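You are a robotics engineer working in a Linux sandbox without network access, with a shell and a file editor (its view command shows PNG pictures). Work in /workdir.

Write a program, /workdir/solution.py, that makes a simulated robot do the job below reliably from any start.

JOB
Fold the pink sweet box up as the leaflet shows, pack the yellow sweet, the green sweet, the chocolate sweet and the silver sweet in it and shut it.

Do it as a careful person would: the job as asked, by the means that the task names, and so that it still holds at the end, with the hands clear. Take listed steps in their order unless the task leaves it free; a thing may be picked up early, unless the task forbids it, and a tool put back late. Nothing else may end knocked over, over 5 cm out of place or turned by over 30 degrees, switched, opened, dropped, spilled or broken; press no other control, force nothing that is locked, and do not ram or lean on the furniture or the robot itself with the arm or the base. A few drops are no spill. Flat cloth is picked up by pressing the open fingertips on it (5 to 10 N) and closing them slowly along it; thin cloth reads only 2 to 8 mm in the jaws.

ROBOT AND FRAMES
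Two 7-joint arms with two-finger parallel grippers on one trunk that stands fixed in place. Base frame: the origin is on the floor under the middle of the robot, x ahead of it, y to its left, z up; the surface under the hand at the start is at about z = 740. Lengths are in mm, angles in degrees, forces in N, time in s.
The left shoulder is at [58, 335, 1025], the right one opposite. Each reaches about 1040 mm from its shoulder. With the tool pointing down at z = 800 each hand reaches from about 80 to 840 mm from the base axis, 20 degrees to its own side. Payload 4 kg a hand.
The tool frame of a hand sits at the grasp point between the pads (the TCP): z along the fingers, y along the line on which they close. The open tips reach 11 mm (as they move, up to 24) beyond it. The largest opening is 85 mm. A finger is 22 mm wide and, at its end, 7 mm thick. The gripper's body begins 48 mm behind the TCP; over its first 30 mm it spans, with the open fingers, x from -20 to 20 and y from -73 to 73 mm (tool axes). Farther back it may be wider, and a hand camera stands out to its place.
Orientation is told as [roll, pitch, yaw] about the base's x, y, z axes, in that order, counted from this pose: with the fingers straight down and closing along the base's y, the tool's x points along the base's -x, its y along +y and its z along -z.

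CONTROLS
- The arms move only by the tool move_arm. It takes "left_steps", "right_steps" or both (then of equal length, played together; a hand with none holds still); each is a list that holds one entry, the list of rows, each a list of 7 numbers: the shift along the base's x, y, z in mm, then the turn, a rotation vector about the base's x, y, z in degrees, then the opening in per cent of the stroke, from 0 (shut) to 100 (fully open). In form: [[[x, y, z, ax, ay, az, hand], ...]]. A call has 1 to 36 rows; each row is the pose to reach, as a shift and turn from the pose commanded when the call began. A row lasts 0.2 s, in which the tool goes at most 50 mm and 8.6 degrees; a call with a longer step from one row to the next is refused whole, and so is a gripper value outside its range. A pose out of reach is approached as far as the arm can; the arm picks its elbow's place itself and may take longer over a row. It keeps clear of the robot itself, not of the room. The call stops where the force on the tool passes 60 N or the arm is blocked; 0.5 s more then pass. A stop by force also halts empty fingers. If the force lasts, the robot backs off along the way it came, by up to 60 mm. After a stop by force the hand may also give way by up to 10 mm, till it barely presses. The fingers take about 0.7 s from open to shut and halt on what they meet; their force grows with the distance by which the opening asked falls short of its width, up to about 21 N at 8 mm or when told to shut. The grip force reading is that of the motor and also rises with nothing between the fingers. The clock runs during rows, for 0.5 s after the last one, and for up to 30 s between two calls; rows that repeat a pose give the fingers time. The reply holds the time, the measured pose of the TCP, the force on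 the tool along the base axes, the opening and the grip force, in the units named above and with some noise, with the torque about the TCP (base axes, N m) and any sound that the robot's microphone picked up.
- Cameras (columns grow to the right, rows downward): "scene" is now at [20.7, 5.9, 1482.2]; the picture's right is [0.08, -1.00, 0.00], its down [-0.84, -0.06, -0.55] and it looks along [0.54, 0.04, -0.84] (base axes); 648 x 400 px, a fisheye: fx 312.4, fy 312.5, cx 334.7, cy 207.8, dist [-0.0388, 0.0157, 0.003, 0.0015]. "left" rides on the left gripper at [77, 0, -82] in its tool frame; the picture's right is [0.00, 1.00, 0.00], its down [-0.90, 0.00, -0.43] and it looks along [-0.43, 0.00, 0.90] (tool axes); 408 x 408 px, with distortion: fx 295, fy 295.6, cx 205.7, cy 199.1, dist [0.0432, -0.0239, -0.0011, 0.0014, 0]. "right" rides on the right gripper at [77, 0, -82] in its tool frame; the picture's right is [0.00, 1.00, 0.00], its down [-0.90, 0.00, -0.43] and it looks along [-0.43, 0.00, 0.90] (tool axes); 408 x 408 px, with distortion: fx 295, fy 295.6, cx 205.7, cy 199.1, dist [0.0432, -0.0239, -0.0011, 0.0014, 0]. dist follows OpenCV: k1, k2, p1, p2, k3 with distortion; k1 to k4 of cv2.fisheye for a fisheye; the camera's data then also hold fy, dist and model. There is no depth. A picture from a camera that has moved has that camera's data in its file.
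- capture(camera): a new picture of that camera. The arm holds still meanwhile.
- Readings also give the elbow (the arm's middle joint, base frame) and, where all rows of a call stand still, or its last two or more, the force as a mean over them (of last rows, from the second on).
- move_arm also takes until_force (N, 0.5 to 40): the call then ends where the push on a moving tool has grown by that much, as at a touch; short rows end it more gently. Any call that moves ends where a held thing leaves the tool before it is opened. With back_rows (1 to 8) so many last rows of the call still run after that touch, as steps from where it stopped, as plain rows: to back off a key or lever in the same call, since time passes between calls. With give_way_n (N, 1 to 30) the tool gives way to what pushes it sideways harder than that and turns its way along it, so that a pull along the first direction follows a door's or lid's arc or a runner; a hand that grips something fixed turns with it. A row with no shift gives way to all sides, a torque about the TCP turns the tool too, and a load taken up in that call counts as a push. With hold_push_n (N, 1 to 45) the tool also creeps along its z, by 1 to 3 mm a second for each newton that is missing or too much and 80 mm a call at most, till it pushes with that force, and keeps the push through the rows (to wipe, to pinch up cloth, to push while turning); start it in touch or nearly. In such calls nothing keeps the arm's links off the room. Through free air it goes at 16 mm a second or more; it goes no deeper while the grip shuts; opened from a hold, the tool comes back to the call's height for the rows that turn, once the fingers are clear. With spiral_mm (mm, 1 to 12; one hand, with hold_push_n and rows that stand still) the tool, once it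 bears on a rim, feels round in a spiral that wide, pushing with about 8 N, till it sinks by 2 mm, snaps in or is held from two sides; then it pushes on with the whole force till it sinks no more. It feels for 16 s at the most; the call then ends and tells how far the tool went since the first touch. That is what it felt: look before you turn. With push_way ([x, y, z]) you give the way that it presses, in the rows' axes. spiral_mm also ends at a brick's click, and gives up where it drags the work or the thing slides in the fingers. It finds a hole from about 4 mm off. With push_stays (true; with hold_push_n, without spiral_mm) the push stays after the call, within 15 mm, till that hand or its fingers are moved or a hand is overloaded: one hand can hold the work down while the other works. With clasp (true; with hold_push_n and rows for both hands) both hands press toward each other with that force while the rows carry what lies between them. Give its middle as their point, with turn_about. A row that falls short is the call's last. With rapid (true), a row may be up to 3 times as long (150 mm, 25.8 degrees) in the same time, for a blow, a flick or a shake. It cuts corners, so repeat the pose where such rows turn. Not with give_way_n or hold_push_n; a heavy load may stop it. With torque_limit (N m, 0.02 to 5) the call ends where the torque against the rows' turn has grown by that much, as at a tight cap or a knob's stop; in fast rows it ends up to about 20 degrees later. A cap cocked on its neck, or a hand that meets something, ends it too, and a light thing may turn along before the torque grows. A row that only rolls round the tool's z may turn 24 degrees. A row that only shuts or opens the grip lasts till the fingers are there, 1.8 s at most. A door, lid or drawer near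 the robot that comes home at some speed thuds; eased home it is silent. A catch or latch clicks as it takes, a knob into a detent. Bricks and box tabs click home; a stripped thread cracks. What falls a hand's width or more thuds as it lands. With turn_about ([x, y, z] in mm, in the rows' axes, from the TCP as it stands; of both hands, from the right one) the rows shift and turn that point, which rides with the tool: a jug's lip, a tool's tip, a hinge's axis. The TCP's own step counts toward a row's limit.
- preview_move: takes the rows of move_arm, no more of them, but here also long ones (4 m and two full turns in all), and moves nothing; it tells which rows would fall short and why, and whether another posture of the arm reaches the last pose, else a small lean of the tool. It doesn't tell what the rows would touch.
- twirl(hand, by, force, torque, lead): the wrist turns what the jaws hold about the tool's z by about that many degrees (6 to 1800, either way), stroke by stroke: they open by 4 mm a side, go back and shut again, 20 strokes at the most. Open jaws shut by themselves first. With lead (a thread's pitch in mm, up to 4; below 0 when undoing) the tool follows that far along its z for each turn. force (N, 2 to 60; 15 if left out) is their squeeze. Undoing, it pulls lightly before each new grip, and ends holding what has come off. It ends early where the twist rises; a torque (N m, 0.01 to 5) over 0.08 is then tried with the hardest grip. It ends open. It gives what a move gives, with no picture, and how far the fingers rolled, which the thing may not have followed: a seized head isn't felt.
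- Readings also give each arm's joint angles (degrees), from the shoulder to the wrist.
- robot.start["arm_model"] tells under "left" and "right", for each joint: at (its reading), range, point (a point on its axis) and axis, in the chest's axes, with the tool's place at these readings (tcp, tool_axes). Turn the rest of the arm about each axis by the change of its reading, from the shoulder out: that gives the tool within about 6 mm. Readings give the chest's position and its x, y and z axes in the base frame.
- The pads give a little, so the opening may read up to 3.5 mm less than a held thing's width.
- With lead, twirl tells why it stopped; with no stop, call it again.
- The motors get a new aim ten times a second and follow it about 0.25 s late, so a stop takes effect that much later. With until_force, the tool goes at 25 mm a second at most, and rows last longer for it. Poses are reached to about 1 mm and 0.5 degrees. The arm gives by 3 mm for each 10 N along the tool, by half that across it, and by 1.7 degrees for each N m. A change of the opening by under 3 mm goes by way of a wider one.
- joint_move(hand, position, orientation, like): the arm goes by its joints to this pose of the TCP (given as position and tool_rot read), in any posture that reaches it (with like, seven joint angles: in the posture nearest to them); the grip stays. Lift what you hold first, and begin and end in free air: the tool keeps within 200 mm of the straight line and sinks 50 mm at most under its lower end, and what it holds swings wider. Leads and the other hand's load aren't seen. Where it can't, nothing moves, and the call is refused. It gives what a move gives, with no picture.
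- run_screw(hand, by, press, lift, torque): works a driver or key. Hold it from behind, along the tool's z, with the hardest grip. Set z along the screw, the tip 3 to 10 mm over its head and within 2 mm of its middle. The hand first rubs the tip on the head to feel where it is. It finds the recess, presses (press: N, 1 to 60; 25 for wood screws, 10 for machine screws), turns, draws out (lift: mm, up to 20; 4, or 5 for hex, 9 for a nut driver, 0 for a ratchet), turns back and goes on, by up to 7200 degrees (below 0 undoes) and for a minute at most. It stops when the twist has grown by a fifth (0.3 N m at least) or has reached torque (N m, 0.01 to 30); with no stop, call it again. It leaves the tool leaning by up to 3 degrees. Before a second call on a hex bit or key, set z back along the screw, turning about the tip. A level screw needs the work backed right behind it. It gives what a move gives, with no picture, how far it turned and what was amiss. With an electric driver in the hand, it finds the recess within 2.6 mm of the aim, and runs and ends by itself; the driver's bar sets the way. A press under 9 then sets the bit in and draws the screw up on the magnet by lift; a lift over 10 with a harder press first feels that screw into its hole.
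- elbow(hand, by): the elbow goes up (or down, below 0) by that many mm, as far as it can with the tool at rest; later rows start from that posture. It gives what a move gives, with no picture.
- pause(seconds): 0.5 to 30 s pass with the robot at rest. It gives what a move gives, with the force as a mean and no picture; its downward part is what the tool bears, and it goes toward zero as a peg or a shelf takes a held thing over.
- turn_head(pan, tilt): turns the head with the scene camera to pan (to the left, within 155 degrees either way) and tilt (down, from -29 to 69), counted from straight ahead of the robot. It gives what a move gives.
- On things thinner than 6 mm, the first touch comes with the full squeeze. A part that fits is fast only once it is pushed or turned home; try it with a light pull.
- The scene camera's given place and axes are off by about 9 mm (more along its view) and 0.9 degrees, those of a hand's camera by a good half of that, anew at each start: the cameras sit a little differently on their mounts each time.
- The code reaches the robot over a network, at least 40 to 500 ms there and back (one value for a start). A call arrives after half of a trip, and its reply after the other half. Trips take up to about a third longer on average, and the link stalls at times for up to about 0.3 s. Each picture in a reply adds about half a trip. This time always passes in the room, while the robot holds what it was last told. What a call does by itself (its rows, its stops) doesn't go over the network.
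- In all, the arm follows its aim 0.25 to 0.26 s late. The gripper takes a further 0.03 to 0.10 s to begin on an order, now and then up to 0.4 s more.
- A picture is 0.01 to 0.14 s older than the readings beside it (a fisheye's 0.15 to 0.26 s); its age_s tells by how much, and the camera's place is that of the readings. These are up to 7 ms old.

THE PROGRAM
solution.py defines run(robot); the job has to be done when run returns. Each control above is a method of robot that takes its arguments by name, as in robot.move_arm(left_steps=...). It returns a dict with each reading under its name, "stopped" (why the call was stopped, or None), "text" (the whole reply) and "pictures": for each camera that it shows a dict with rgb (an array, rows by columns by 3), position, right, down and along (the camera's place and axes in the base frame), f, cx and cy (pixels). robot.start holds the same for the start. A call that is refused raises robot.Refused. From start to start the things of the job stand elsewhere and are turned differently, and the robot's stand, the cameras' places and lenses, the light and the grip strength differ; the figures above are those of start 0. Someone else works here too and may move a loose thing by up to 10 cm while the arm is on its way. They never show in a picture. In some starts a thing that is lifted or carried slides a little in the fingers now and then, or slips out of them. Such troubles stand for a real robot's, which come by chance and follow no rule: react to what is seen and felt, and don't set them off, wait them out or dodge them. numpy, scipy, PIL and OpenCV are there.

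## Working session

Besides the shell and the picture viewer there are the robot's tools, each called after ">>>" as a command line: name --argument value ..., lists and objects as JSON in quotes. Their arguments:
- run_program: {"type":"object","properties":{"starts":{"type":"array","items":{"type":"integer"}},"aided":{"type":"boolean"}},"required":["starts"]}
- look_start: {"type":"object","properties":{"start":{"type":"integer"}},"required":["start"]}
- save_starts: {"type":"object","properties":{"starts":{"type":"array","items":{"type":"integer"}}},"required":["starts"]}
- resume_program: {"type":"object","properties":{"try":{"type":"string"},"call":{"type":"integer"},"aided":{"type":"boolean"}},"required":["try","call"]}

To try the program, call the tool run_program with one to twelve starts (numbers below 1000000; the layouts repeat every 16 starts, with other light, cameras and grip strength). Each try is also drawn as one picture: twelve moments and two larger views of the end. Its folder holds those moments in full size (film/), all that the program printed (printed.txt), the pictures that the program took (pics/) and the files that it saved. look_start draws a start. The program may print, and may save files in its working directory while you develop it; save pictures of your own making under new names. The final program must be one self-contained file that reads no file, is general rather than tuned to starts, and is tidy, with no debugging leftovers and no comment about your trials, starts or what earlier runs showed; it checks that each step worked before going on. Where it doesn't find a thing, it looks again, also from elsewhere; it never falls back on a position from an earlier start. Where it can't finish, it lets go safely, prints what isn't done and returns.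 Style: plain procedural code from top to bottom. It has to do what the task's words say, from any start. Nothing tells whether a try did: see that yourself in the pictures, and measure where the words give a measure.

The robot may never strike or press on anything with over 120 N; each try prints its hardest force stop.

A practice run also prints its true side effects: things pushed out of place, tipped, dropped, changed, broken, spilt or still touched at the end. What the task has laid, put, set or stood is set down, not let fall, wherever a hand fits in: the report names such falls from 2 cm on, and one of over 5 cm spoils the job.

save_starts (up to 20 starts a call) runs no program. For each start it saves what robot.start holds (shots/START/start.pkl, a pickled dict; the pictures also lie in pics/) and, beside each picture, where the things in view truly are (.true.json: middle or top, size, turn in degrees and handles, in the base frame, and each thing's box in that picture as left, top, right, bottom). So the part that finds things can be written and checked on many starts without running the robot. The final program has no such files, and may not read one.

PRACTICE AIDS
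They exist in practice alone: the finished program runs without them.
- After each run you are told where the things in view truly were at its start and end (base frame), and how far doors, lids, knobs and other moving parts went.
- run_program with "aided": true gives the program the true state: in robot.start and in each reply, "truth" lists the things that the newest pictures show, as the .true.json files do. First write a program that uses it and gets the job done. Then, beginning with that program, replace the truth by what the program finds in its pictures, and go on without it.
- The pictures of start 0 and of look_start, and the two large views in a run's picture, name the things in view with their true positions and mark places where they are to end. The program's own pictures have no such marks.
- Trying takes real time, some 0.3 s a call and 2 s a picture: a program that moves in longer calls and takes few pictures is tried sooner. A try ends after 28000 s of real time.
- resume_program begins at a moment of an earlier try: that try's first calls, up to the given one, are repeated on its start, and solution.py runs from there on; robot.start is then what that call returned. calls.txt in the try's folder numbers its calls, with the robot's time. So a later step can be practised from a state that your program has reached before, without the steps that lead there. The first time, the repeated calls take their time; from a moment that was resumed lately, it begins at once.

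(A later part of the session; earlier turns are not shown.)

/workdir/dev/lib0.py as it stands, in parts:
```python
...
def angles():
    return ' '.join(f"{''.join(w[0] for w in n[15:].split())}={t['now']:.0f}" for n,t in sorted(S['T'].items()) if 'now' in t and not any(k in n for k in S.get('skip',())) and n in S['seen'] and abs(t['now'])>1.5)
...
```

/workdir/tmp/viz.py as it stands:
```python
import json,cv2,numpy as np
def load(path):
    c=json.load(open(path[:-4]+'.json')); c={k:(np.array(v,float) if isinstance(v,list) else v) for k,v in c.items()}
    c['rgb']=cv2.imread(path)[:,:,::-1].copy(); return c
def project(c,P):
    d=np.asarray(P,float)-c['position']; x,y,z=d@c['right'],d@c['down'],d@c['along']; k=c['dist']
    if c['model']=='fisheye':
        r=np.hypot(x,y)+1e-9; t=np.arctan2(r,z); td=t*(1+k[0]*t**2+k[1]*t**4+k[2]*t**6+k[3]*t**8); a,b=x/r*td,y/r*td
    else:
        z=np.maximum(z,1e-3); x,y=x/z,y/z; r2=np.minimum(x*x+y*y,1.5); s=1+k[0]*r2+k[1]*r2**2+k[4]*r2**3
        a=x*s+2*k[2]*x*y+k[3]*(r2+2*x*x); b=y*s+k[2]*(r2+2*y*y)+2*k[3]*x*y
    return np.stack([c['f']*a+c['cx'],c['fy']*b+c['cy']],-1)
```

View /workdir/tmp/a.png

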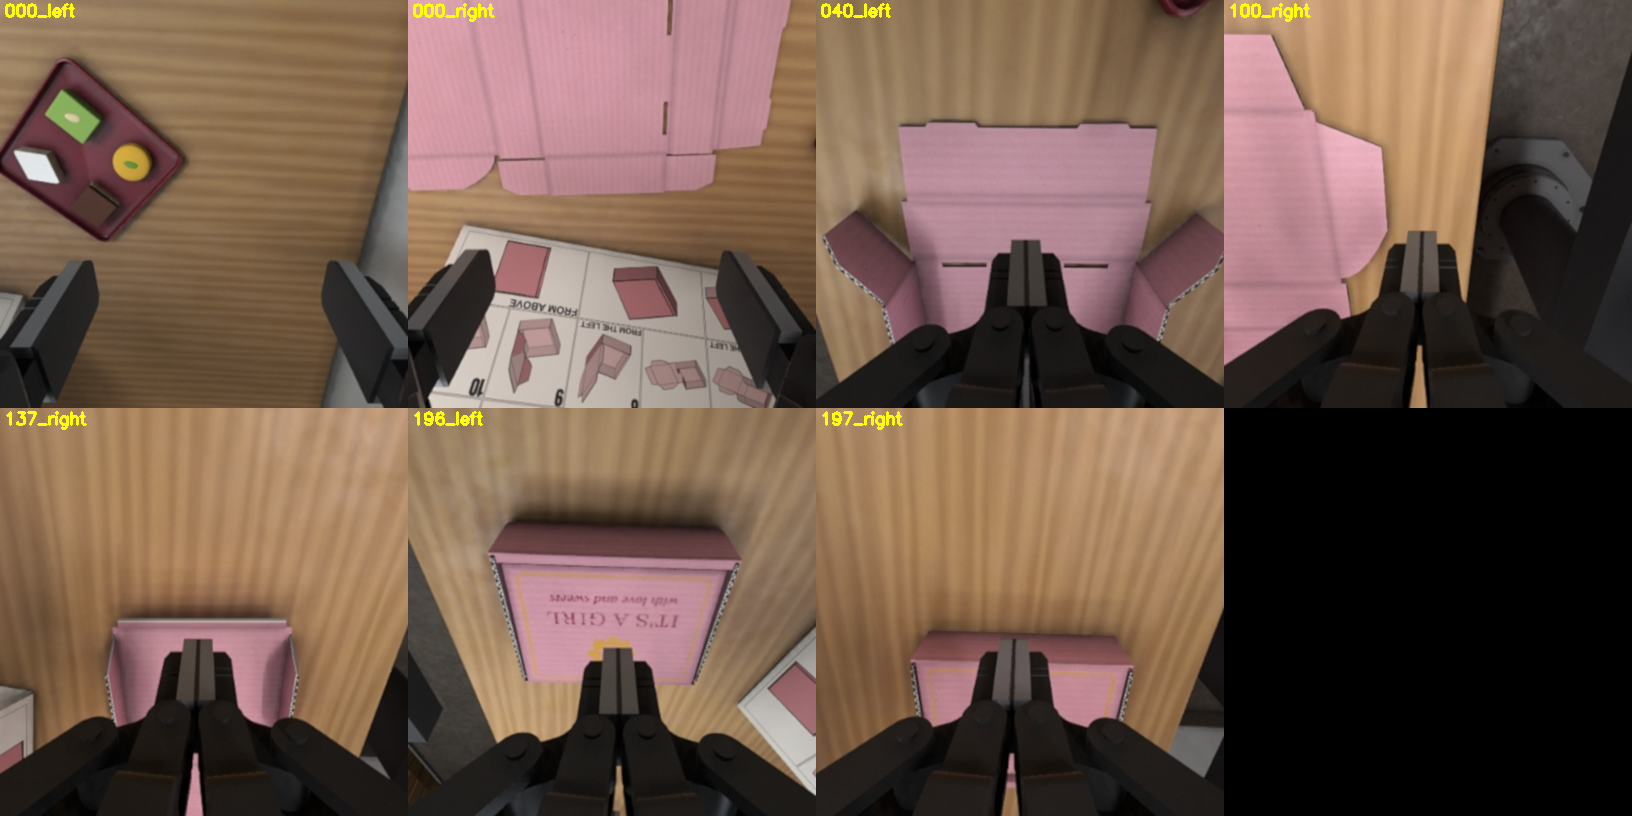

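```bash
cd /workdir; cat > tmp/col.py <<'E'
import sys; sys.path.insert(0,'tmp')
from viz import *
import glob,pickle
np.set_printoptions(suppress=True,precision=2,linewidth=200)
s=pickle.load(open('shots/3/start.pkl','rb')); print({k:(type(v).__name__) for k,v in s['pictures']['left'].items()}, s['pictures']['left']['model'],s['pictures']['left']['dist'])
for i in range(16):
    T={}
    for f in glob.glob(f'shots/{i}/pics/*.true.json'):
        t=json.load(open(f)); t=t['things'] if isinstance(t,dict) else t
        for x in t: T[x['name']]=x
    if i<16: sizes=[T[n]['size'] for n in ('pink sweet box','yellow sweet','green sweet','chocolate sweet','silver sweet') if n in T]
    for cam in ('scene','left','right'):
        c=load(f'shots/{i}/pics/000_{cam}.png'); im=cv2.GaussianBlur(c['rgb'].astype(np.float32),(0,0),1)+4
        L=np.log(im); r=L[...,0]-L[...,1]; b=L[...,2]-L[...,1]
        m=(r>.1)&(r<.6)&(b<-.2)&(b>-.9)&(im[...,1]>40)
        w=np.array([np.median(r[m]),np.median(b[m]),np.median(L[...,1][m])])
        out=f'{i} {cam:5s} wood {w} {m.mean():.2f} sd {r[m].std():.2f} {b[m].std():.2f}'
        if cam!='scene':
          for n in ('pink sweet box','yellow sweet','green sweet','chocolate sweet','silver sweet','sweets tray'):
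            if n not in T: continue
            P=np.array(T[n]['centre']); P[2]=T[n]['foot_top_z'][1] if 'tray' not in n else 744
            G=np.array([[x,y,0] for x in range(-10,11,2) for y in range(-10,11,2)])+P
            p=project(c,G).round().astype(int)
            if (p<5).any() or (p[:,0]>400).any() or (p[:,1]>240).any(): continue
            v=np.array([np.median(r[p[:,1],p[:,0]]),np.median(b[p[:,1],p[:,0]]),np.median(L[p[:,1],p[:,0],1])])-w
            out+=f' {n[:4]}{v}'
        else:
            P=np.array(T['pink sweet box']['centre']); p=project(c,P+np.array([[x,y,0] for x in range(-40,41,8) for y in range(-40,41,8)])).round().astype(int)
            out+=f" pink{np.array([np.median(r[p[:,1],p[:,0]]),np.median(b[p[:,1],p[:,0]]),np.median(L[p[:,1],p[:,0],1])])-w}"
            g=(np.abs(b-w[1]-.45)<.25)&(r-w[0]<-.12)&(im[...,1]>70); out+=f' gray {np.median(r[g])-w[0]:.2f} {np.median(b[g])-w[1]:.2f}'
        print(out)
print(sizes)
E
python3 tmp/col.py
```

```text
{'position': 'ndarray', 'right': 'ndarray', 'down': 'ndarray', 'along': 'ndarray', 'f': 'float', 'cx': 'float', 'cy': 'float', 'fy': 'float', 'dist': 'ndarray', 'model': 'str', 'age_s': 'float', 'rgb': 'ndarray'} radial [ 0.04 -0.02 -0.    0.    0.  ]
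0 scene wood [ 0.2  -0.31  4.62] 0.20 sd 0.02 0.06 pink[0.05 0.43 0.27] gray -0.25 0.34
0 left  wood [ 0.24 -0.35  4.42] 0.63 sd 0.02 0.04 yell[-0.02 -0.64  0.37] gree[-0.49 -0.3   0.52] choc[ 0.1   0.17 -0.53] silv[-0.26  0.35  0.94] swee[ 0.3   0.43 -0.46]
0 right wood [ 0.21 -0.31  4.64] 0.41 sd 0.02 0.03 pink[0.06 0.42 0.16]
1 scene wood [ 0.19 -0.28  4.64] 0.18 sd 0.02 0.06 pink[0.07 0.43 0.09] gray -0.26 0.34
1 left  wood [ 0.18 -0.3   4.64] 0.65 sd 0.02 0.04 yell[-0.03 -0.59  0.35] gree[-0.47 -0.27  0.45] choc[ 0.1   0.17 -0.56] silv[-0.26  0.33  0.68]
1 right wood [ 0.21 -0.3   4.72] 0.34 sd 0.02 0.04 pink[0.08 0.41 0.03]
2 scene wood [ 0.13 -0.29  4.46] 0.21 sd 0.02 0.05 pink[0.07 0.44 0.19] gray -0.26 0.35
2 left  wood [ 0.17 -0.3   4.52] 0.68 sd 0.01 0.04 choc[ 0.09  0.17 -0.46] silv[-0.25  0.33  0.89] swee[ 0.24  0.43 -0.3 ]
2 right wood [ 0.14 -0.27  4.67] 0.31 sd 0.01 0.02
3 scene wood [ 0.24 -0.32  4.57] 0.21 sd 0.02 0.06 pink[0.06 0.42 0.23] gray -0.25 0.34
3 left  wood [ 0.25 -0.34  4.36] 0.64 sd 0.02 0.04 gree[-0.49 -0.3   0.62] silv[-0.27  0.35  0.73] swee[ 0.4   0.45 -0.45]
3 right wood [ 0.23 -0.31  4.53] 0.23 sd 0.01 0.03 pink[0.06 0.42 0.3 ]
4 scene wood [ 0.26 -0.41  4.7 ] 0.21 sd 0.04 0.07 pink[0.04 0.43 0.22] gray -0.26 0.34
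4 left  wood [ 0.23 -0.39  4.75] 0.75 sd 0.03 0.04 yell[-0.03 -0.59  0.45] choc[ 0.1   0.18 -0.42]
4 right wood [ 0.27 -0.42  4.6 ] 0.24 sd 0.02 0.03 pink[0.03 0.44 0.27]
5 scene wood [ 0.23 -0.34  4.65] 0.23 sd 0.02 0.04 pink[0.04 0.41 0.33] gray -0.25 0.34
5 left  wood [ 0.23 -0.34  4.5 ] 0.55 sd 0.02 0.03 gree[-0.48 -0.32  0.62]
5 right wood [ 0.22 -0.35  4.52] 0.36 sd 0.02 0.03 pink[0.05 0.42 0.42]
6 scene wood [ 0.25 -0.38  4.39] 0.19 sd 0.03 0.06 pink[0.05 0.44 0.32] gray -0.27 0.36
6 left  wood [ 0.25 -0.39  4.46] 0.60 sd 0.02 0.04 gree[-0.48 -0.3   0.52] choc[ 0.1   0.16 -0.51] silv[-0.27  0.35  0.76] swee[ 0.27  0.42 -0.35]
6 right wood [ 0.27 -0.38  4.48] 0.45 sd 0.02 0.04 pink[0.06 0.43 0.33]
7 scene wood [ 0.25 -0.35  4.77] 0.22 sd 0.03 0.05 pink[0.04 0.41 0.29] gray -0.25 0.34
7 left  wood [ 0.25 -0.33  4.61] 0.62 sd 0.02 0.04 yell[-0.03 -0.6   0.42] gree[-0.45 -0.27  0.41] choc[ 0.1   0.16 -0.41] silv[-0.26  0.34  0.72] swee[ 0.53  0.46 -0.68]
7 right wood [ 0.2  -0.32  4.68] 0.25 sd 0.02 0.05 pink[0.03 0.41 0.44]
8 scene wood [ 0.23 -0.33  4.62] 0.20 sd 0.03 0.06 pink[0.04 0.42 0.26] gray -0.26 0.34
8 left  wood [ 0.25 -0.31  4.62] 0.62 sd 0.02 0.04 yell[-0.01 -0.62  0.19] gree[-0.46 -0.28  0.4 ] choc[ 0.11  0.15 -0.71] silv[-0.26  0.33  0.71]
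8 right wood [ 0.24 -0.31  4.84] 0.27 sd 0.03 0.05 pink[0.04 0.4  0.24] choc[ 0.11  0.14 -0.89]
9 scene wood [ 0.22 -0.31  4.61] 0.25 sd 0.03 0.07 pink[0.05 0.44 0.21] gray -0.24 0.34
9 left  wood [ 0.21 -0.31  4.58] 0.69 sd 0.02 0.04 yell[-0.02 -0.56  0.51] gree[-0.47 -0.27  0.48] choc[ 0.09  0.18 -0.48] silv[-0.26  0.34  0.69] swee[ 0.54  0.49 -0.7 ]
9 right wood [ 0.24 -0.33  4.68] 0.34 sd 0.01 0.02
10 scene wood [ 0.2  -0.32  4.72] 0.20 sd 0.02 0.05 pink[0.05 0.43 0.28] gray -0.25 0.34
10 left  wood [ 0.18 -0.3   4.5 ] 0.49 sd 0.01 0.04 choc[ 0.1   0.15 -0.52] swee[ 0.23  0.4  -0.32]
10 right wood [ 0.2  -0.32  4.58] 0.43 sd 0.02 0.03 pink[0.05 0.43 0.27]
11 scene wood [ 0.19 -0.33  4.56] 0.22 sd 0.02 0.04 pink[0.06 0.43 0.27] gray -0.25 0.34
11 left  wood [ 0.17 -0.28  4.51] 0.51 sd 0.01 0.03 gree[-0.48 -0.31  0.57]
11 right wood [ 0.22 -0.34  4.46] 0.28 sd 0.01 0.03 pink[0.05 0.44 0.32]
12 scene wood [ 0.24 -0.39  4.58] 0.18 sd 0.03 0.06 pink[0.05 0.44 0.19] gray -0.27 0.36
12 left  wood [ 0.25 -0.38  4.6 ] 0.73 sd 0.03 0.04 gree[-0.48 -0.28  0.4 ] choc[ 0.1   0.16 -0.65] silv[-0.26  0.35  0.59] swee[ 0.5   0.45 -0.86]
12 right wood [ 0.24 -0.4   4.64] 0.20 sd 0.02 0.04 pink[0.05 0.44 0.27]
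13 scene wood [ 0.27 -0.35  4.74] 0.20 sd 0.03 0.05 pink[0.04 0.42 0.32] gray -0.25 0.33
13 left  wood [ 0.23 -0.33  4.67] 0.72 sd 0.02 0.05 yell[-0.03 -0.59  0.43] gree[-0.46 -0.27  0.51] choc[ 0.1   0.17 -0.58] silv[-0.25  0.33  0.79] swee[ 0.31  0.44 -0.45]
13 right wood [ 0.28 -0.34  4.68] 0.22 sd 0.03 0.04 pink[0.03 0.42 0.37]
14 scene wood [ 0.21 -0.33  4.71] 0.20 sd 0.02 0.04 pink[0.05 0.43 0.17] gray -0.25 0.34
14 left  wood [ 0.18 -0.32  4.72] 0.66 sd 0.02 0.04 yell[-0.02 -0.58  0.47] gree[-0.47 -0.27  0.5 ] swee[ 0.41  0.45 -0.54]
14 right wood [ 0.2  -0.3   4.76] 0.27 sd 0.01 0.02 pink[0.05 0.43 0.19]
15 scene wood [ 0.25 -0.41  4.42] 0.22 sd 0.03 0.06 pink[0.07 0.44 0.19] gray -0.26 0.36
15 left  wood [ 0.21 -0.37  4.53] 0.64 sd 0.02 0.04 yell[-0.02 -0.63  0.45] gree[-0.49 -0.3   0.53] choc[ 0.09  0.16 -0.51] silv[-0.27  0.35  0.74] swee[ 0.56  0.48 -0.77]
15 right wood [ 0.21 -0.37  4.37] 0.29 sd 0.01 0.03
[[183.0, 153.0, 3.0], [42.0, 42.0, 18.0], [46.0, 34.0, 18.0], [40.0, 40.0, 18.0], [55.0, 37.0, 17.0]]
```

```bash
cd /workdir; head -20 runs/050_start13/calls.txt | cut -c1-200; python3 -c "
import pickle
s=pickle.load(open('shots/3/start.pkl','rb')); print(s['arm_model']['left'].keys(), s['arm_model']['left']['range'], s['arm_model']['right']['range']); print(s['text'][:1500])"
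cat > tmp/cls.py <<'E'
import sys; sys.path.insert(0,'tmp')
from viz import *
fs=['runs/050_start13/pics/'+n+'.png' for n in ('000_right','040_left','137_right','196_left')]
rows=[[],[],[]]
for f in fs:
    c=load(f); im=cv2.GaussianBlur(c['rgb'].astype(np.float32),(0,0),.8)+4
    L=np.log(im); r=L[...,0]-L[...,1]; b=L[...,2]-L[...,1]
    m=(r>.1)&(r<.6)&(b<-.2)&(b>-.9)&(im[...,1]>40)
    r=r-np.median(r[m]); b=b-np.median(b[m])
    rows[0].append(c['rgb'][:,:,::-1])
    rows[1].append(cv2.applyColorMap(np.clip((r+.4)*255,0,255).astype(np.uint8),cv2.COLORMAP_TURBO))
    rows[2].append(cv2.applyColorMap(np.clip((b+.2)/.8*255,0,255).astype(np.uint8),cv2.COLORMAP_TURBO))
    if '196' in f:
        for n,(x,y) in dict(front=(210,130),lid=(240,230),shadow=(210,105),floor=(20,300),leaf=(390,290),fing=(150,350)).items(): print(n,r[y,x].round(2),b[y,x].round(2),L[y,x,1].round(2))
cv2.imwrite('tmp/a.png',np.vstack([np.hstack(r) for r in rows]))
E
python3 tmp/cls.py
```

```text
1 1.3 s turn_head
2 5.1 s joint_move
3 18.1 s joint_move
4 18.4 s capture
5 21.7 s move_arm
6 22.9 s move_arm
7 24.6 s move_arm
8 27.0 s move_arm
9 29.1 s move_arm
10 32.9 s move_arm
11 34.5 s move_arm
12 37.5 s move_arm
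13 44.1 s move_arm
14 47.5 s move_arm
15 49.9 s move_arm
16 52.8 s move_arm
17 54.3 s move_arm
18 58.1 s move_arm
19 59.7 s move_arm
20 62.7 s move_arm
dict_keys(['at', 'range', 'point', 'axis', 'slides', 'tcp', 'tool_axes']) [[-175.0, 175.0], [-126.0, 126.0], [-175.0, 175.0], [2.0, 145.0], [-175.0, 175.0], [-117.0, 117.0], [-175.0, 175.0]] [[-175.0, 175.0], [-126.0, 126.0], [-175.0, 175.0], [2.0, 145.0], [-175.0, 175.0], [-117.0, 117.0], [-175.0, 175.0]]
time_s: 0.0
left_position: [517.1, 167.1, 1035.2]
left_tool_rot: [-0.1, -0.2, 0.0]
left_wrist_force: [-0.3, -1.2, -0.2]
left_moment: [0.02, -0.01, 0.01]
left_gripper_width: 85.1
left_gripper_force: 0.1
left_joint angles: [0.1, 28.2, -32.2, 75.8, 14.9, 80.0, 148.2]
left_elbow: [254.5, 335.3, 1396.0]
right_position: [495.5, -223.4, 1063.1]
right_tool_rot: [0.0, 0.0, 0.0]
right_wrist_force: [0.3, 1.4, -0.3]
right_moment: [0.01, 0.01, 0.0]
right_gripper_width: 85.3
right_gripper_force: 0.1
right_joint angles: [-21.0, 28.9, -57.5, 78.7, 24.1, 85.2, 144.9]
right_elbow: [242.2, -407.7, 1397.2]
chest position: [-0.0, -0.0, 1024.7]
chest axes: [[1.0, 0.0, 0.0], [0.0, 1.0, 0.0], [0.0, 0.0, 1.0]]
head pan, tilt: [-11.0, 55.9]
front 0.23 0.28 4.13
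lid 0.11 0.36 5.02
shadow 0.06 -0.06 4.05
floor -0.19 0.29 3.44
leaf 0.18 0.3 4.69
fing 0.0 0.14 2.33
```

View /workdir/tmp/a.png

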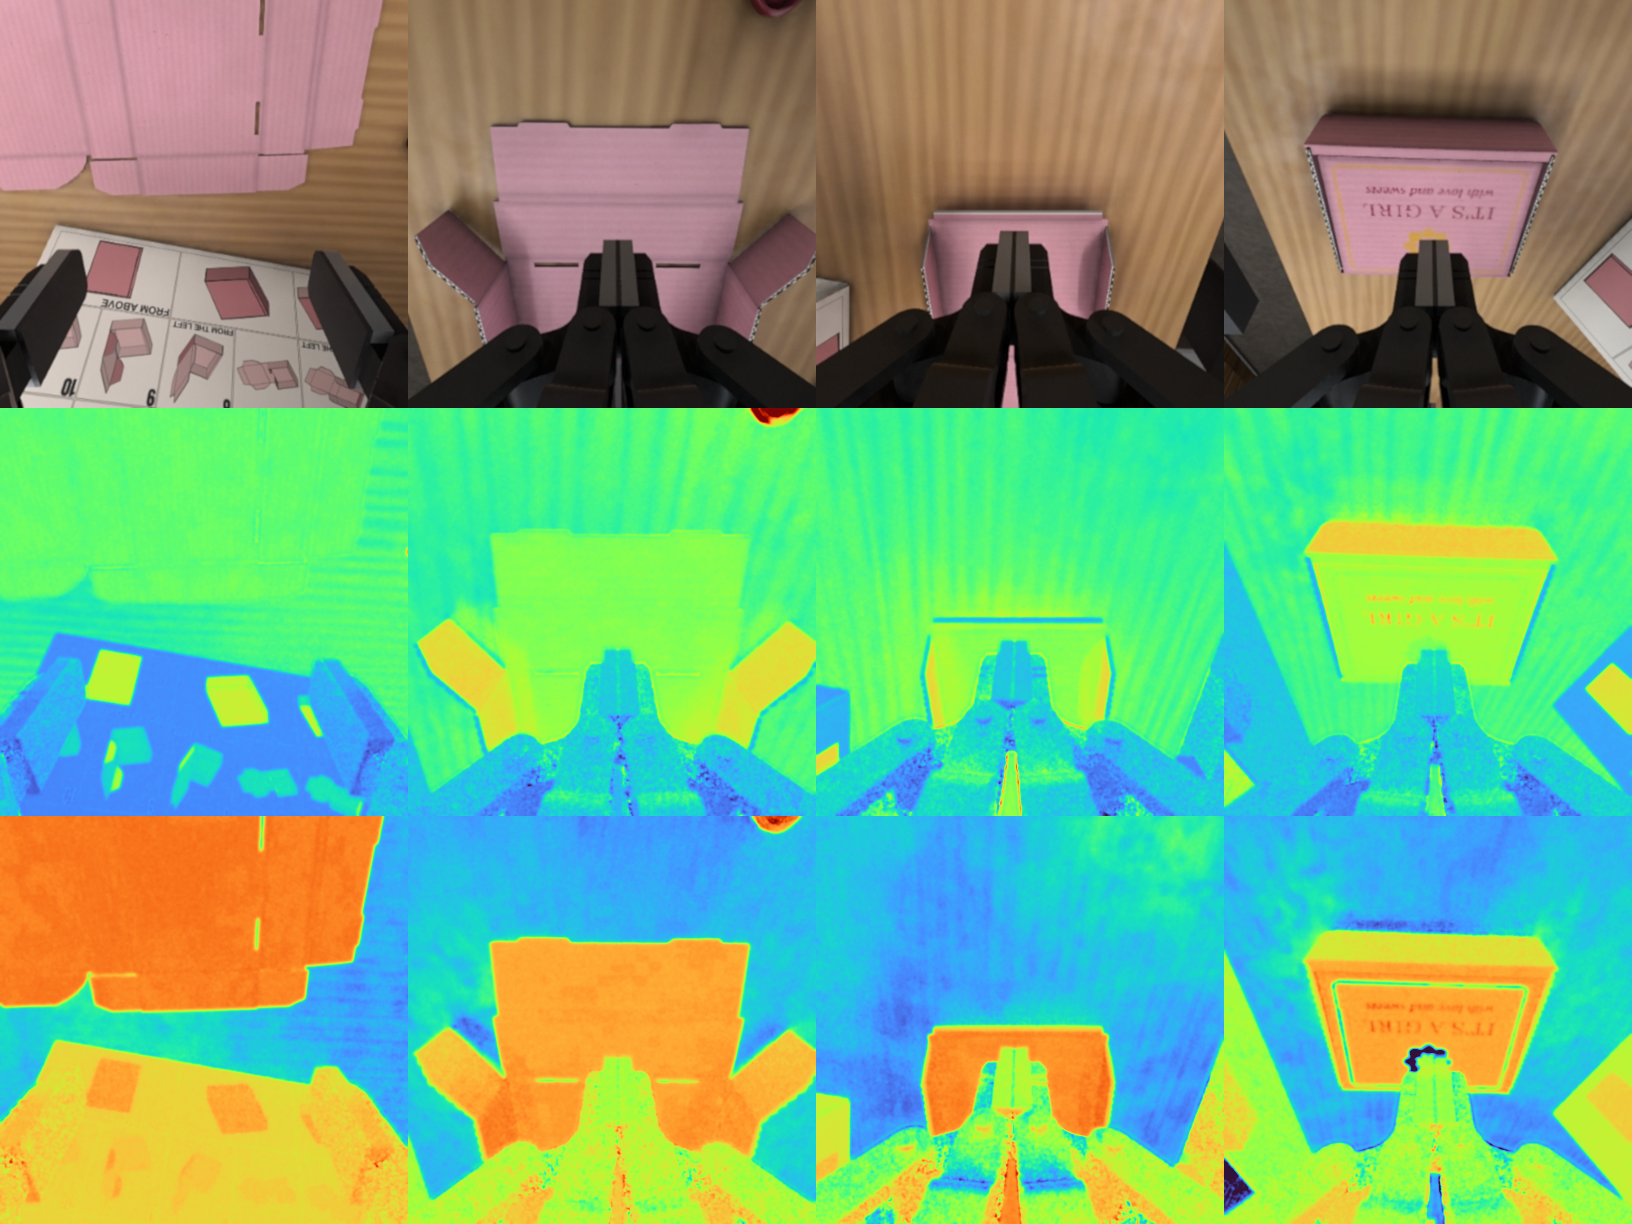

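```bash
mkdir -p /workdir/src; cd /workdir; cat > src/a_head.py <<'E'
"""Fold the pink sweet box, pack the four sweets in it and shut it.

Box frame: the origin is on the table under the middle of the box's base, v points to the
front wall, u to the side away from the robot, z up.  Lengths in mm, angles in degrees.
"""
import cv2
import numpy as np
from scipy.optimize import least_squares
from scipy.spatial.transform import Rotation

TABLE = 740.0
UP = np.array([0.0, 0.0, 1.0])
HANDS = ('left', 'right')
FINGERS_DOWN = np.diag([-1.0, 1.0, -1.0])
HALF_FINGER = 11.8

NOW = {}      # the robot, its newest readings and the box's place
AIM = {}      # hand: commanded (position, rotation, opening)
MOUNT = {}    # camera: measured error of its mount (shift, turn) in its own axes
WOOD = {}     # camera: the table's colour in its pictures
FOLDS = {}    # kind of panel: the angle at which it stands
UNSURE = set()  # kinds of panel whose angle is known only roughly


class Failed(Exception):
    """A step did not work, also when tried again."""


def cs(angle):
    return np.array([np.cos(np.radians(angle)), np.sin(np.radians(angle))])


def turn(*rotvec):
    return Rotation.from_rotvec(np.array(rotvec, float), degrees=True).as_matrix()


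def wrap(angle, period=360):
    return (angle + period / 2) % period - period / 2


def to_world(points, place=None):
    x, y, yaw = NOW['place'] if place is None else place
    return np.asarray(points, float) @ turn(0, 0, yaw).T + [x, y, TABLE]


def to_box(points):
    x, y, yaw = NOW['place']
    return (np.asarray(points, float) - [x, y, TABLE]) @ turn(0, 0, yaw)


# ---------------------------------------------------------------- the box's shape

def both_halves(half):
    return half + [(-u, v) for u, v in reversed(half)]


def along_outline(corners, spacing=5.0):
    corners = np.array(corners, float)
    return np.vstack([np.linspace(a, b, int(np.linalg.norm(b - a) / spacing) + 1, endpoint=False)
                      for a, b in zip(corners, np.roll(corners, -1, axis=0))])


def panel_list():
    """Each panel of the flat blank: kind, parent's index, point on its hinge, way out, outline."""
    panels = [
        ('base', None, (0, 0), (0, 1), both_halves([(91.5, -76.5), (91.5, 76.5)])),
        ('front', 0, (0, 76.5), (0, 1), both_halves([(91.8, 76.5), (91.8, 127.6)])),
        ('top', 1, (0, 127.6), (0, 1), both_halves([(89, 127.6), (89, 134.4)])),
        ('inner', 2, (0, 134.4), (0, 1), both_halves(
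            [(89, 134.4), (86, 182.5), (69, 182.5), (66, 185.5), (35, 185.5), (32, 182.5)])),
        ('back', 0, (0, -76.5), (0, -1), both_halves([(91.5, -76.5), (91.5, -127.6)])),
        ('lid', 4, (0, -127.6), (0, -1), both_halves([(87.5, -127.6), (87.5, -271.4)])),
        ('flap', 5, (0, -271.4), (0, -1), both_halves([(82, -271.4), (70.5, -313.6)]))]
    wing = [(87.5, -134.5), (104, -142), (118, -157), (127, -181), (127, -247), (87.5, -263)]
    ear = [(94, 73.2), (140.7, 73.2), (140.7, 112), (131, 131.5), (94, 131.5)]
    for s in (-1, 1):
        side = len(panels)
        panels.append(('side', 0, (s * 91.5, 0), (s, 0),
                       [(s * 91.5, -73.2), (s * 142.6, -73.2), (s * 142.6, 73.2), (s * 91.5, 73.2)]))
        panels.append(('front ear', side, (0, 73.2), (0, 1), [(s * u, v) for u, v in ear]))
        panels.append(('back ear', side, (0, -73.2), (0, -1), [(s * u, -v) for u, v in ear]))
        panels.append(('wing', 5, (s * 87.5, 0), (s, 0), [(s * u, v) for u, v in wing]))
    return [(*panel[:4], along_outline(panel[4])) for panel in panels]


PANELS = panel_list()


def box_faces(folds):
    """Kind and outline, in the box frame, of both faces of every panel at these fold angles."""
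    frames, faces = [], []
    for kind, parent, hinge, way, outline in PANELS:
        rot, shift = (np.eye(3), np.zeros(3)) if parent is None else frames[parent]
        hinge = np.array([*hinge, 1.0])
        fold = turn(*np.cross([*way, 0], UP) * folds.get(kind, 0))
        rot, shift = rot @ fold, shift + rot @ (hinge - fold @ hinge)
        frames.append((rot, shift))
        for z in (0.0, 2.0):
            faces.append((kind, np.c_[outline, np.full(len(outline), z)] @ rot.T + shift))
    return faces


E
cat > src/b_vision.py <<'E'
# ---------------------------------------------------------------- pictures

def look(camera):
    """A new picture, with its colours told as differences from the table's wood."""
    view = dict(NOW['robot'].capture(camera=camera)['pictures'][camera], camera=camera)
    logs = np.log(cv2.GaussianBlur(view['rgb'].astype(np.float32), (0, 0), 0.7) + 4)
    colour = np.dstack([logs[..., 0] - logs[..., 1], logs[..., 2] - logs[..., 1], logs[..., 1]])
    red, blue, light = colour.transpose(2, 0, 1)
    brown = (red > 0.05) & (red < 0.6) & (blue < -0.18) & (blue > -0.7) & (light > 3.5)
    if brown.mean() > 0.1 or camera not in WOOD:
        WOOD[camera] = np.median(colour[brown], axis=0)
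    view['colour'] = colour - WOOD[camera]
    red, blue, light = view['colour'].transpose(2, 0, 1)
    view['wood'] = (abs(red) < 0.15) & (blue < 0.17) & (blue > -0.3) & (light > -1.3)
    view['pink'] = (red > -0.07) & (red < 0.33) & (blue > 0.23) & (light > -1.0)
    return view


def project(view, points, mount=None):
    """Pixels of points that are given in the base frame."""
    mount = MOUNT.get(view['camera'], np.zeros(6)) if mount is None else mount
    axes = np.array([view['right'], view['down'], view['along']])
    seen = ((np.asarray(points, float) - view['position']) @ axes.T - mount[:3]) @ turn(*mount[3:])
    x, y, z = np.moveaxis(seen, -1, 0)
    k = view['dist']
    if view['model'] == 'fisheye':
        radius = np.hypot(x, y) + 1e-9
        t = np.arctan2(radius, z)
        scale = t * (1 + k[0] * t ** 2 + k[1] * t ** 4 + k[2] * t ** 6 + k[3] * t ** 8) / radius
        a, b = x * scale, y * scale
    else:
        x, y = x / np.maximum(z, 5), y / np.maximum(z, 5)
        r2 = np.minimum(x * x + y * y, 1.2)
        scale = 1 + k[0] * r2 + k[1] * r2 ** 2 + k[4] * r2 ** 3
        a = x * scale + 2 * k[2] * x * y + k[3] * (r2 + 2 * x * x)
        b = y * scale + 2 * k[3] * x * y + k[2] * (r2 + 2 * y * y)
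    return np.stack([view['f'] * a + view['cx'], view['fy'] * b + view['cy']], axis=-1)


def sample(image, pixels, outside=0):
    pixels = np.clip(pixels, -1e4, 1e4).astype(np.float32)
    return cv2.remap(image.astype(np.float32), pixels[..., 0], pixels[..., 1], cv2.INTER_LINEAR,
                     borderValue=(outside,) * 3)


def grid(xs, ys, z):
    x, y = np.meshgrid(xs, ys, indexing='ij')
    return np.dstack([x, y, np.full(x.shape, float(z))])


def silhouette(view, outlines):
    mask = np.zeros(view['wood'].shape, np.uint8)
    for pixels in outlines:
        cv2.fillPoly(mask, [np.clip(pixels * 8, -1e5, 1e5).round().astype(np.int32)], 1, shift=3)
    return mask


def edge_matches(view, faces, place, reach):
    """Points of the box's silhouette, the card-to-wood edge seen near each, and its normal."""
    outlines = [project(view, to_world(points, place)) for _, points in faces]
    mask = silhouette(view, outlines)
    sure = [i for i, (kind, _) in enumerate(faces) if kind not in UNSURE]
    rough = silhouette(view, [p for i, p in enumerate(outlines) if i not in sure])
    points = np.vstack([faces[i][1] for i in sure])
    pixels = np.vstack([outlines[i] for i in sure])
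    before, after = (np.vstack([np.roll(outlines[i], k, axis=0) for i in sure]) for k in (1, -1))
    normal = (after - before)[:, ::-1] * [1, -1]
    normal /= np.linalg.norm(normal, axis=1, keepdims=True) + 1e-9
    straight = abs(((pixels - before) * normal).sum(1)) < 0.1 * np.linalg.norm(pixels - before, axis=1)
    covered = sample(mask, pixels[:, None] + normal[:, None] * [[-2.0], [2.0]], 1) > 0.5
    normal[covered[:, 1]] *= -1
    steps = np.arange(-reach - 6, reach + 7)
    lines = pixels[:, None] + normal[:, None] * steps[:, None]
    pink, wood, blue = (sample(im, lines) for im in (view['pink'], view['wood'], view['colour'][..., 1]))
    usable = straight & (covered[:, 0] != covered[:, 1]) & (sample(rough, lines).max(1) == 0)
    matches = []
    for i in np.flatnonzero(usable):
        starts = 6 + np.flatnonzero((wood[i, 6:-6] >= 0.5) & (wood[i, 5:-7] < 0.5))
        starts = [j for j in starts if wood[i, j + 1:j + 5].min() > 0.5 and pink[i, j - 6:j].sum() > 1.5]
        if starts:
            j = min(starts, key=lambda j: abs(steps[j]))
            inside, outside = blue[i, j - 4:j - 2].mean(), blue[i, j + 2:j + 4].mean()
            if inside - outside > 0.15:
                share = np.clip((blue[i, j - 2:j + 2] - outside) / (inside - outside), 0, 1)
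                edge = pixels[i] + normal[i] * (steps[j] - 2.5 + share.sum())
                matches.append([*points[i], *edge, *normal[i]])
    return np.array(matches).reshape(-1, 7)


def fit_box(views, place, reaches=(12, 6, 4), calibrate=False):
    """The box's place that best explains its edges, and how many edge points agree with it.

    With calibrate, the errors of the cameras' mounts are measured along with it.
    """
    faces = box_faces(FOLDS)
    cameras = sorted({view['camera'] for view in views}) if calibrate else []
    values = np.concatenate([place] + [MOUNT.get(camera, np.zeros(6)) for camera in cameras])
    prior = np.r_[place, np.zeros(6 * len(cameras))]
    spread = np.r_[10, 10, 3, [6, 6, 6, 0.7, 0.7, 0.7] * len(cameras)]

    def misses(values, matches):
        mounts = dict(zip(cameras, values[3:].reshape(-1, 6)))
        parts = [(values - prior) / spread]
        for view, m in zip(views, matches):
            pixels = project(view, to_world(m[:, :3], values[:3]), mounts.get(view['camera']))
            parts.append(((pixels - m[:, 3:5]) * m[:, 5:]).sum(1))
        return np.concatenate(parts)

    for reach in reaches:
        matches = [edge_matches(view, faces, values[:3], reach if view['camera'] in HANDS else reach // 3 + 2)
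                   for view in views]
        result = least_squares(misses, values, args=(matches,), loss='soft_l1', x_scale=spread)
        values = result.x
        MOUNT.update(zip(cameras, values[3:].reshape(-1, 6)))
    return values[:3], int((abs(result.fun[len(values):]) < 2).sum())


def mismatch(views, place, folds):
    """Share of the box's area in these pictures that contradicts this place and these folds."""
    faces = box_faces(folds)
    wrong = area = 0
    for view in views:
        mask = silhouette(view, [project(view, to_world(points, place)) for _, points in faces]) > 0
        _, blobs = cv2.connectedComponents(view['pink'].astype(np.uint8))
        pink = view['pink'] & np.isin(blobs, np.unique(blobs[mask]))
        wrong += (mask & view['wood']).sum() + (pink & ~mask).sum()
        area += (mask & (view['wood'] | pink)).sum()
    return (wrong + 1) / (area + 1)


def search_box(view, yaws):
    """The box's rough place from the scene picture alone, or None."""
    ground = grid(np.arange(100, 1000, 5), np.arange(-900, 700, 5), TABLE)
    pink = sample(view['pink'] & (view['colour'][..., 2] > -0.3), project(view, ground)) > 0.5
    pink = cv2.morphologyEx(pink.astype(np.uint8), cv2.MORPH_OPEN, np.ones((5, 5), np.uint8))
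    count, blobs, stats, _ = cv2.connectedComponentsWithStats(pink)
    if count < 2 or stats[1:, 4].max() < 300:
        return None
    middle = ground[blobs == 1 + stats[1:, 4].argmax()].mean(axis=0)
    points = np.vstack([p for _, p in box_faces(FOLDS)[::2]])[::4]
    vote = cv2.GaussianBlur(view['pink'].astype(np.float32) - view['wood'], (0, 0), 2)
    shifts = grid(np.arange(-100, 101, 8), np.arange(-100, 101, 8), 0).reshape(-1, 1, 3)
    best = (-np.inf, None)
    for yaw in yaws:
        turned = points @ turn(0, 0, yaw).T
        origins = shifts + middle - turned.mean(axis=0) * [1, 1, 0]
        scores = sample(vote, project(view, origins + turned)).mean(axis=1)
        if scores.max() > best[0]:
            best = (scores.max(), np.r_[origins[scores.argmax(), 0, :2], yaw])
    place = fit_box([view], best[1], (18, 9, 4))[0]
    return place if mismatch([view], place, FOLDS) < 0.3 else None


def working_place(view):
    """The place for the box that leaves the hands most free table around it."""
    xs, ys = np.arange(0, 1100, 5), np.arange(-900, 700, 5)
    blank = silhouette(view, [project(view, to_world(points)) for _, points in box_faces(FOLDS)])
    free = view['wood'] | (cv2.dilate(blank, np.ones((5, 5), np.uint8)) > 0)
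    free = (sample(free, project(view, grid(xs, ys, TABLE))) > 0.5).astype(np.uint8)
    free = cv2.morphologyEx(free, cv2.MORPH_CLOSE, np.ones((3, 3), np.uint8))
    room = 5 * (cv2.distanceTransform(free, cv2.DIST_L2, 5) - cv2.distanceTransform(1 - free, cv2.DIST_L2, 5))
    needed = along_outline([(-155, -260), (-155, 130), (-95, 215), (95, 215), (150, 130), (195, 40),
                            (195, -260), (60, -350), (-60, -350)], 15)
    origins = grid(np.arange(300, 700, 5), np.arange(-300, 50, 5), 0).reshape(-1, 3)[:, :2]
    cells = (origins[:, None] + needed - [xs[0], ys[0]]) / 5
    clear = np.minimum(sample(room, cells[..., ::-1]), 30)
    score = clear.min(axis=1) + clear.mean(axis=1) - 0.1 * np.linalg.norm(origins - [470, -125], axis=1)
    return np.r_[origins[score.argmax()], 0.0]


E
cat > tmp/off.py <<'E'
import json,glob,pickle,time,sys,cv2,numpy as np
np.set_printoptions(suppress=True,precision=1,linewidth=200)
G={}
exec(open('/workdir/src/a_head.py').read()+open('/workdir/src/b_vision.py').read(),G)
class Fake:
    def capture(s,camera):
        c=json.load(open(s.path[:-4]+'.json')); c={k:(np.array(v,float) if isinstance(v,list) else v) for k,v in c.items()}
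        c['rgb']=cv2.imread(s.path)[:,:,::-1].copy(); return {'pictures':{camera:c}}
F=G['NOW']['robot']=Fake()
def view(path):
    F.path=path; return G['look'](path[:-4].split('_')[-1])
def truth(i):
    T={}
    for f in glob.glob(f'/workdir/shots/{i}/pics/*.true.json'):
        t=json.load(open(f)); t=t['things'] if isinstance(t,dict) else t
        for x in t: T[x['name']]=x
    return T
def draw(v,place,folds=None,scale=1):
    im=cv2.resize(v['rgb'][:,:,::-1],None,fx=scale,fy=scale,interpolation=cv2.INTER_CUBIC).copy()
    for k,p in G['box_faces'](folds or G['FOLDS'])[1::2]:
        q=(G['project'](v,G['to_world'](p,place))+.5)*scale-.5
        cv2.polylines(im,[np.clip(q*8,-1e5,1e5).astype(np.int32)],True,(255,0,0),1,cv2.LINE_AA,3)
    return im
E
cat > tmp/t1.py <<'E'
from off import *
ims=[]
for i in range(16):
    v=view(f'/workdir/shots/{i}/pics/000_scene.png'); T=truth(i); b=T['pink sweet box']; t=time.time()
    p=G['search_box'](v,range(-180,180,6)); G['NOW']['place']=p; t1=time.time()-t
    h=G['working_place'](v)
    print(i,p,p-[*b['centre'][:2],G['wrap'](b['yaw']+180)],'mis %.3f'%G['mismatch']([v],p,{}),'home',h,'%.1f %.1f'%(t1,time.time()-t))
    ims.append(draw(v,h))
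cv2.imwrite('/workdir/tmp/a.png',np.vstack([np.hstack([im[40:340,90:570] for im in ims[r*4:r*4+4]]) for r in range(4)]))
E
cd tmp; python3 t1.py
```

```text
0 [599.7 -90.8  -8.9] [-0.3 23.2 -0.9] mis 0.049 home [ 495. -150.    0.] 3.7 3.9
1 [ 582.7 -258.1 -168.2] [  -2.3 -135.1 -178.2] mis 0.094 home [ 475. -125.    0.] 2.8 2.9
2 [ 404.  -227.   175.1] [ -10.  -139.   182.1] mis 0.093 home [ 475. -150.    0.] 2.8 2.8
3 [ 514.3 -215.2   -4.1] [ 10.3 -10.2  -1.1] mis 0.009 home [ 425. -190.    0.] 3.1 3.2
4 [ 431.4 -171.1    9. ] [-2.6  3.9 -0. ] mis 0.008 home [ 415. -140.    0.] 3.4 3.5
5 [ 447.2 -178.5  -22.3] [ 5.2 26.5 -0.3] mis 0.007 home [ 415. -150.    0.] 3.5 3.6
6 [ 499.1 -189.3    0.4] [-7.9  3.7 -0.6] mis 0.007 home [445. -15.   0.] 3.6 3.8
7 [ 424.7 -279.6 -168.4] [  19.7 -115.6 -177.4] mis 0.097 home [ 355. -260.    0.] 3.7 3.8
8 [408.3  23.4  17.5] [11.3 11.4  0.5] mis 0.013 home [ 410. -125.    0.] 3.3 3.4
9 [ 345.6 -198.     6.3] [-4.4 -6.   0.3] mis 0.007 home [ 410. -230.    0.] 2.8 2.9
10 [468.1 -88.5 -11.2] [-7.9 -3.5 -0.2] mis 0.007 home [ 445. -230.    0.] 3.5 3.6
11 [ 448.  -152.6  -11.7] [ 4.  -2.6  1.3] mis 0.006 home [ 375. -125.    0.] 3.4 3.5
12 [ 469.5 -119.9    2.4] [-1.5  2.1 -0.6] mis 0.011 home [ 490. -215.    0.] 3.2 3.3
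13 [ 471.1 -133.1    2.3] [-0.9 -7.1  0.3] mis 0.016 home [ 445. -125.    0.] 3.3 3.4
14 [ 472.8 -128.3  -37.2] [25.8  5.7  0.8] mis 0.044 home [ 470. -125.    0.] 2.8 2.9
15 [ 345.6 -211.8   11.8] [ 5.6 -3.8 -0.2] mis 0.041 home [ 360. -175.    0.] 2.7 2.8
```

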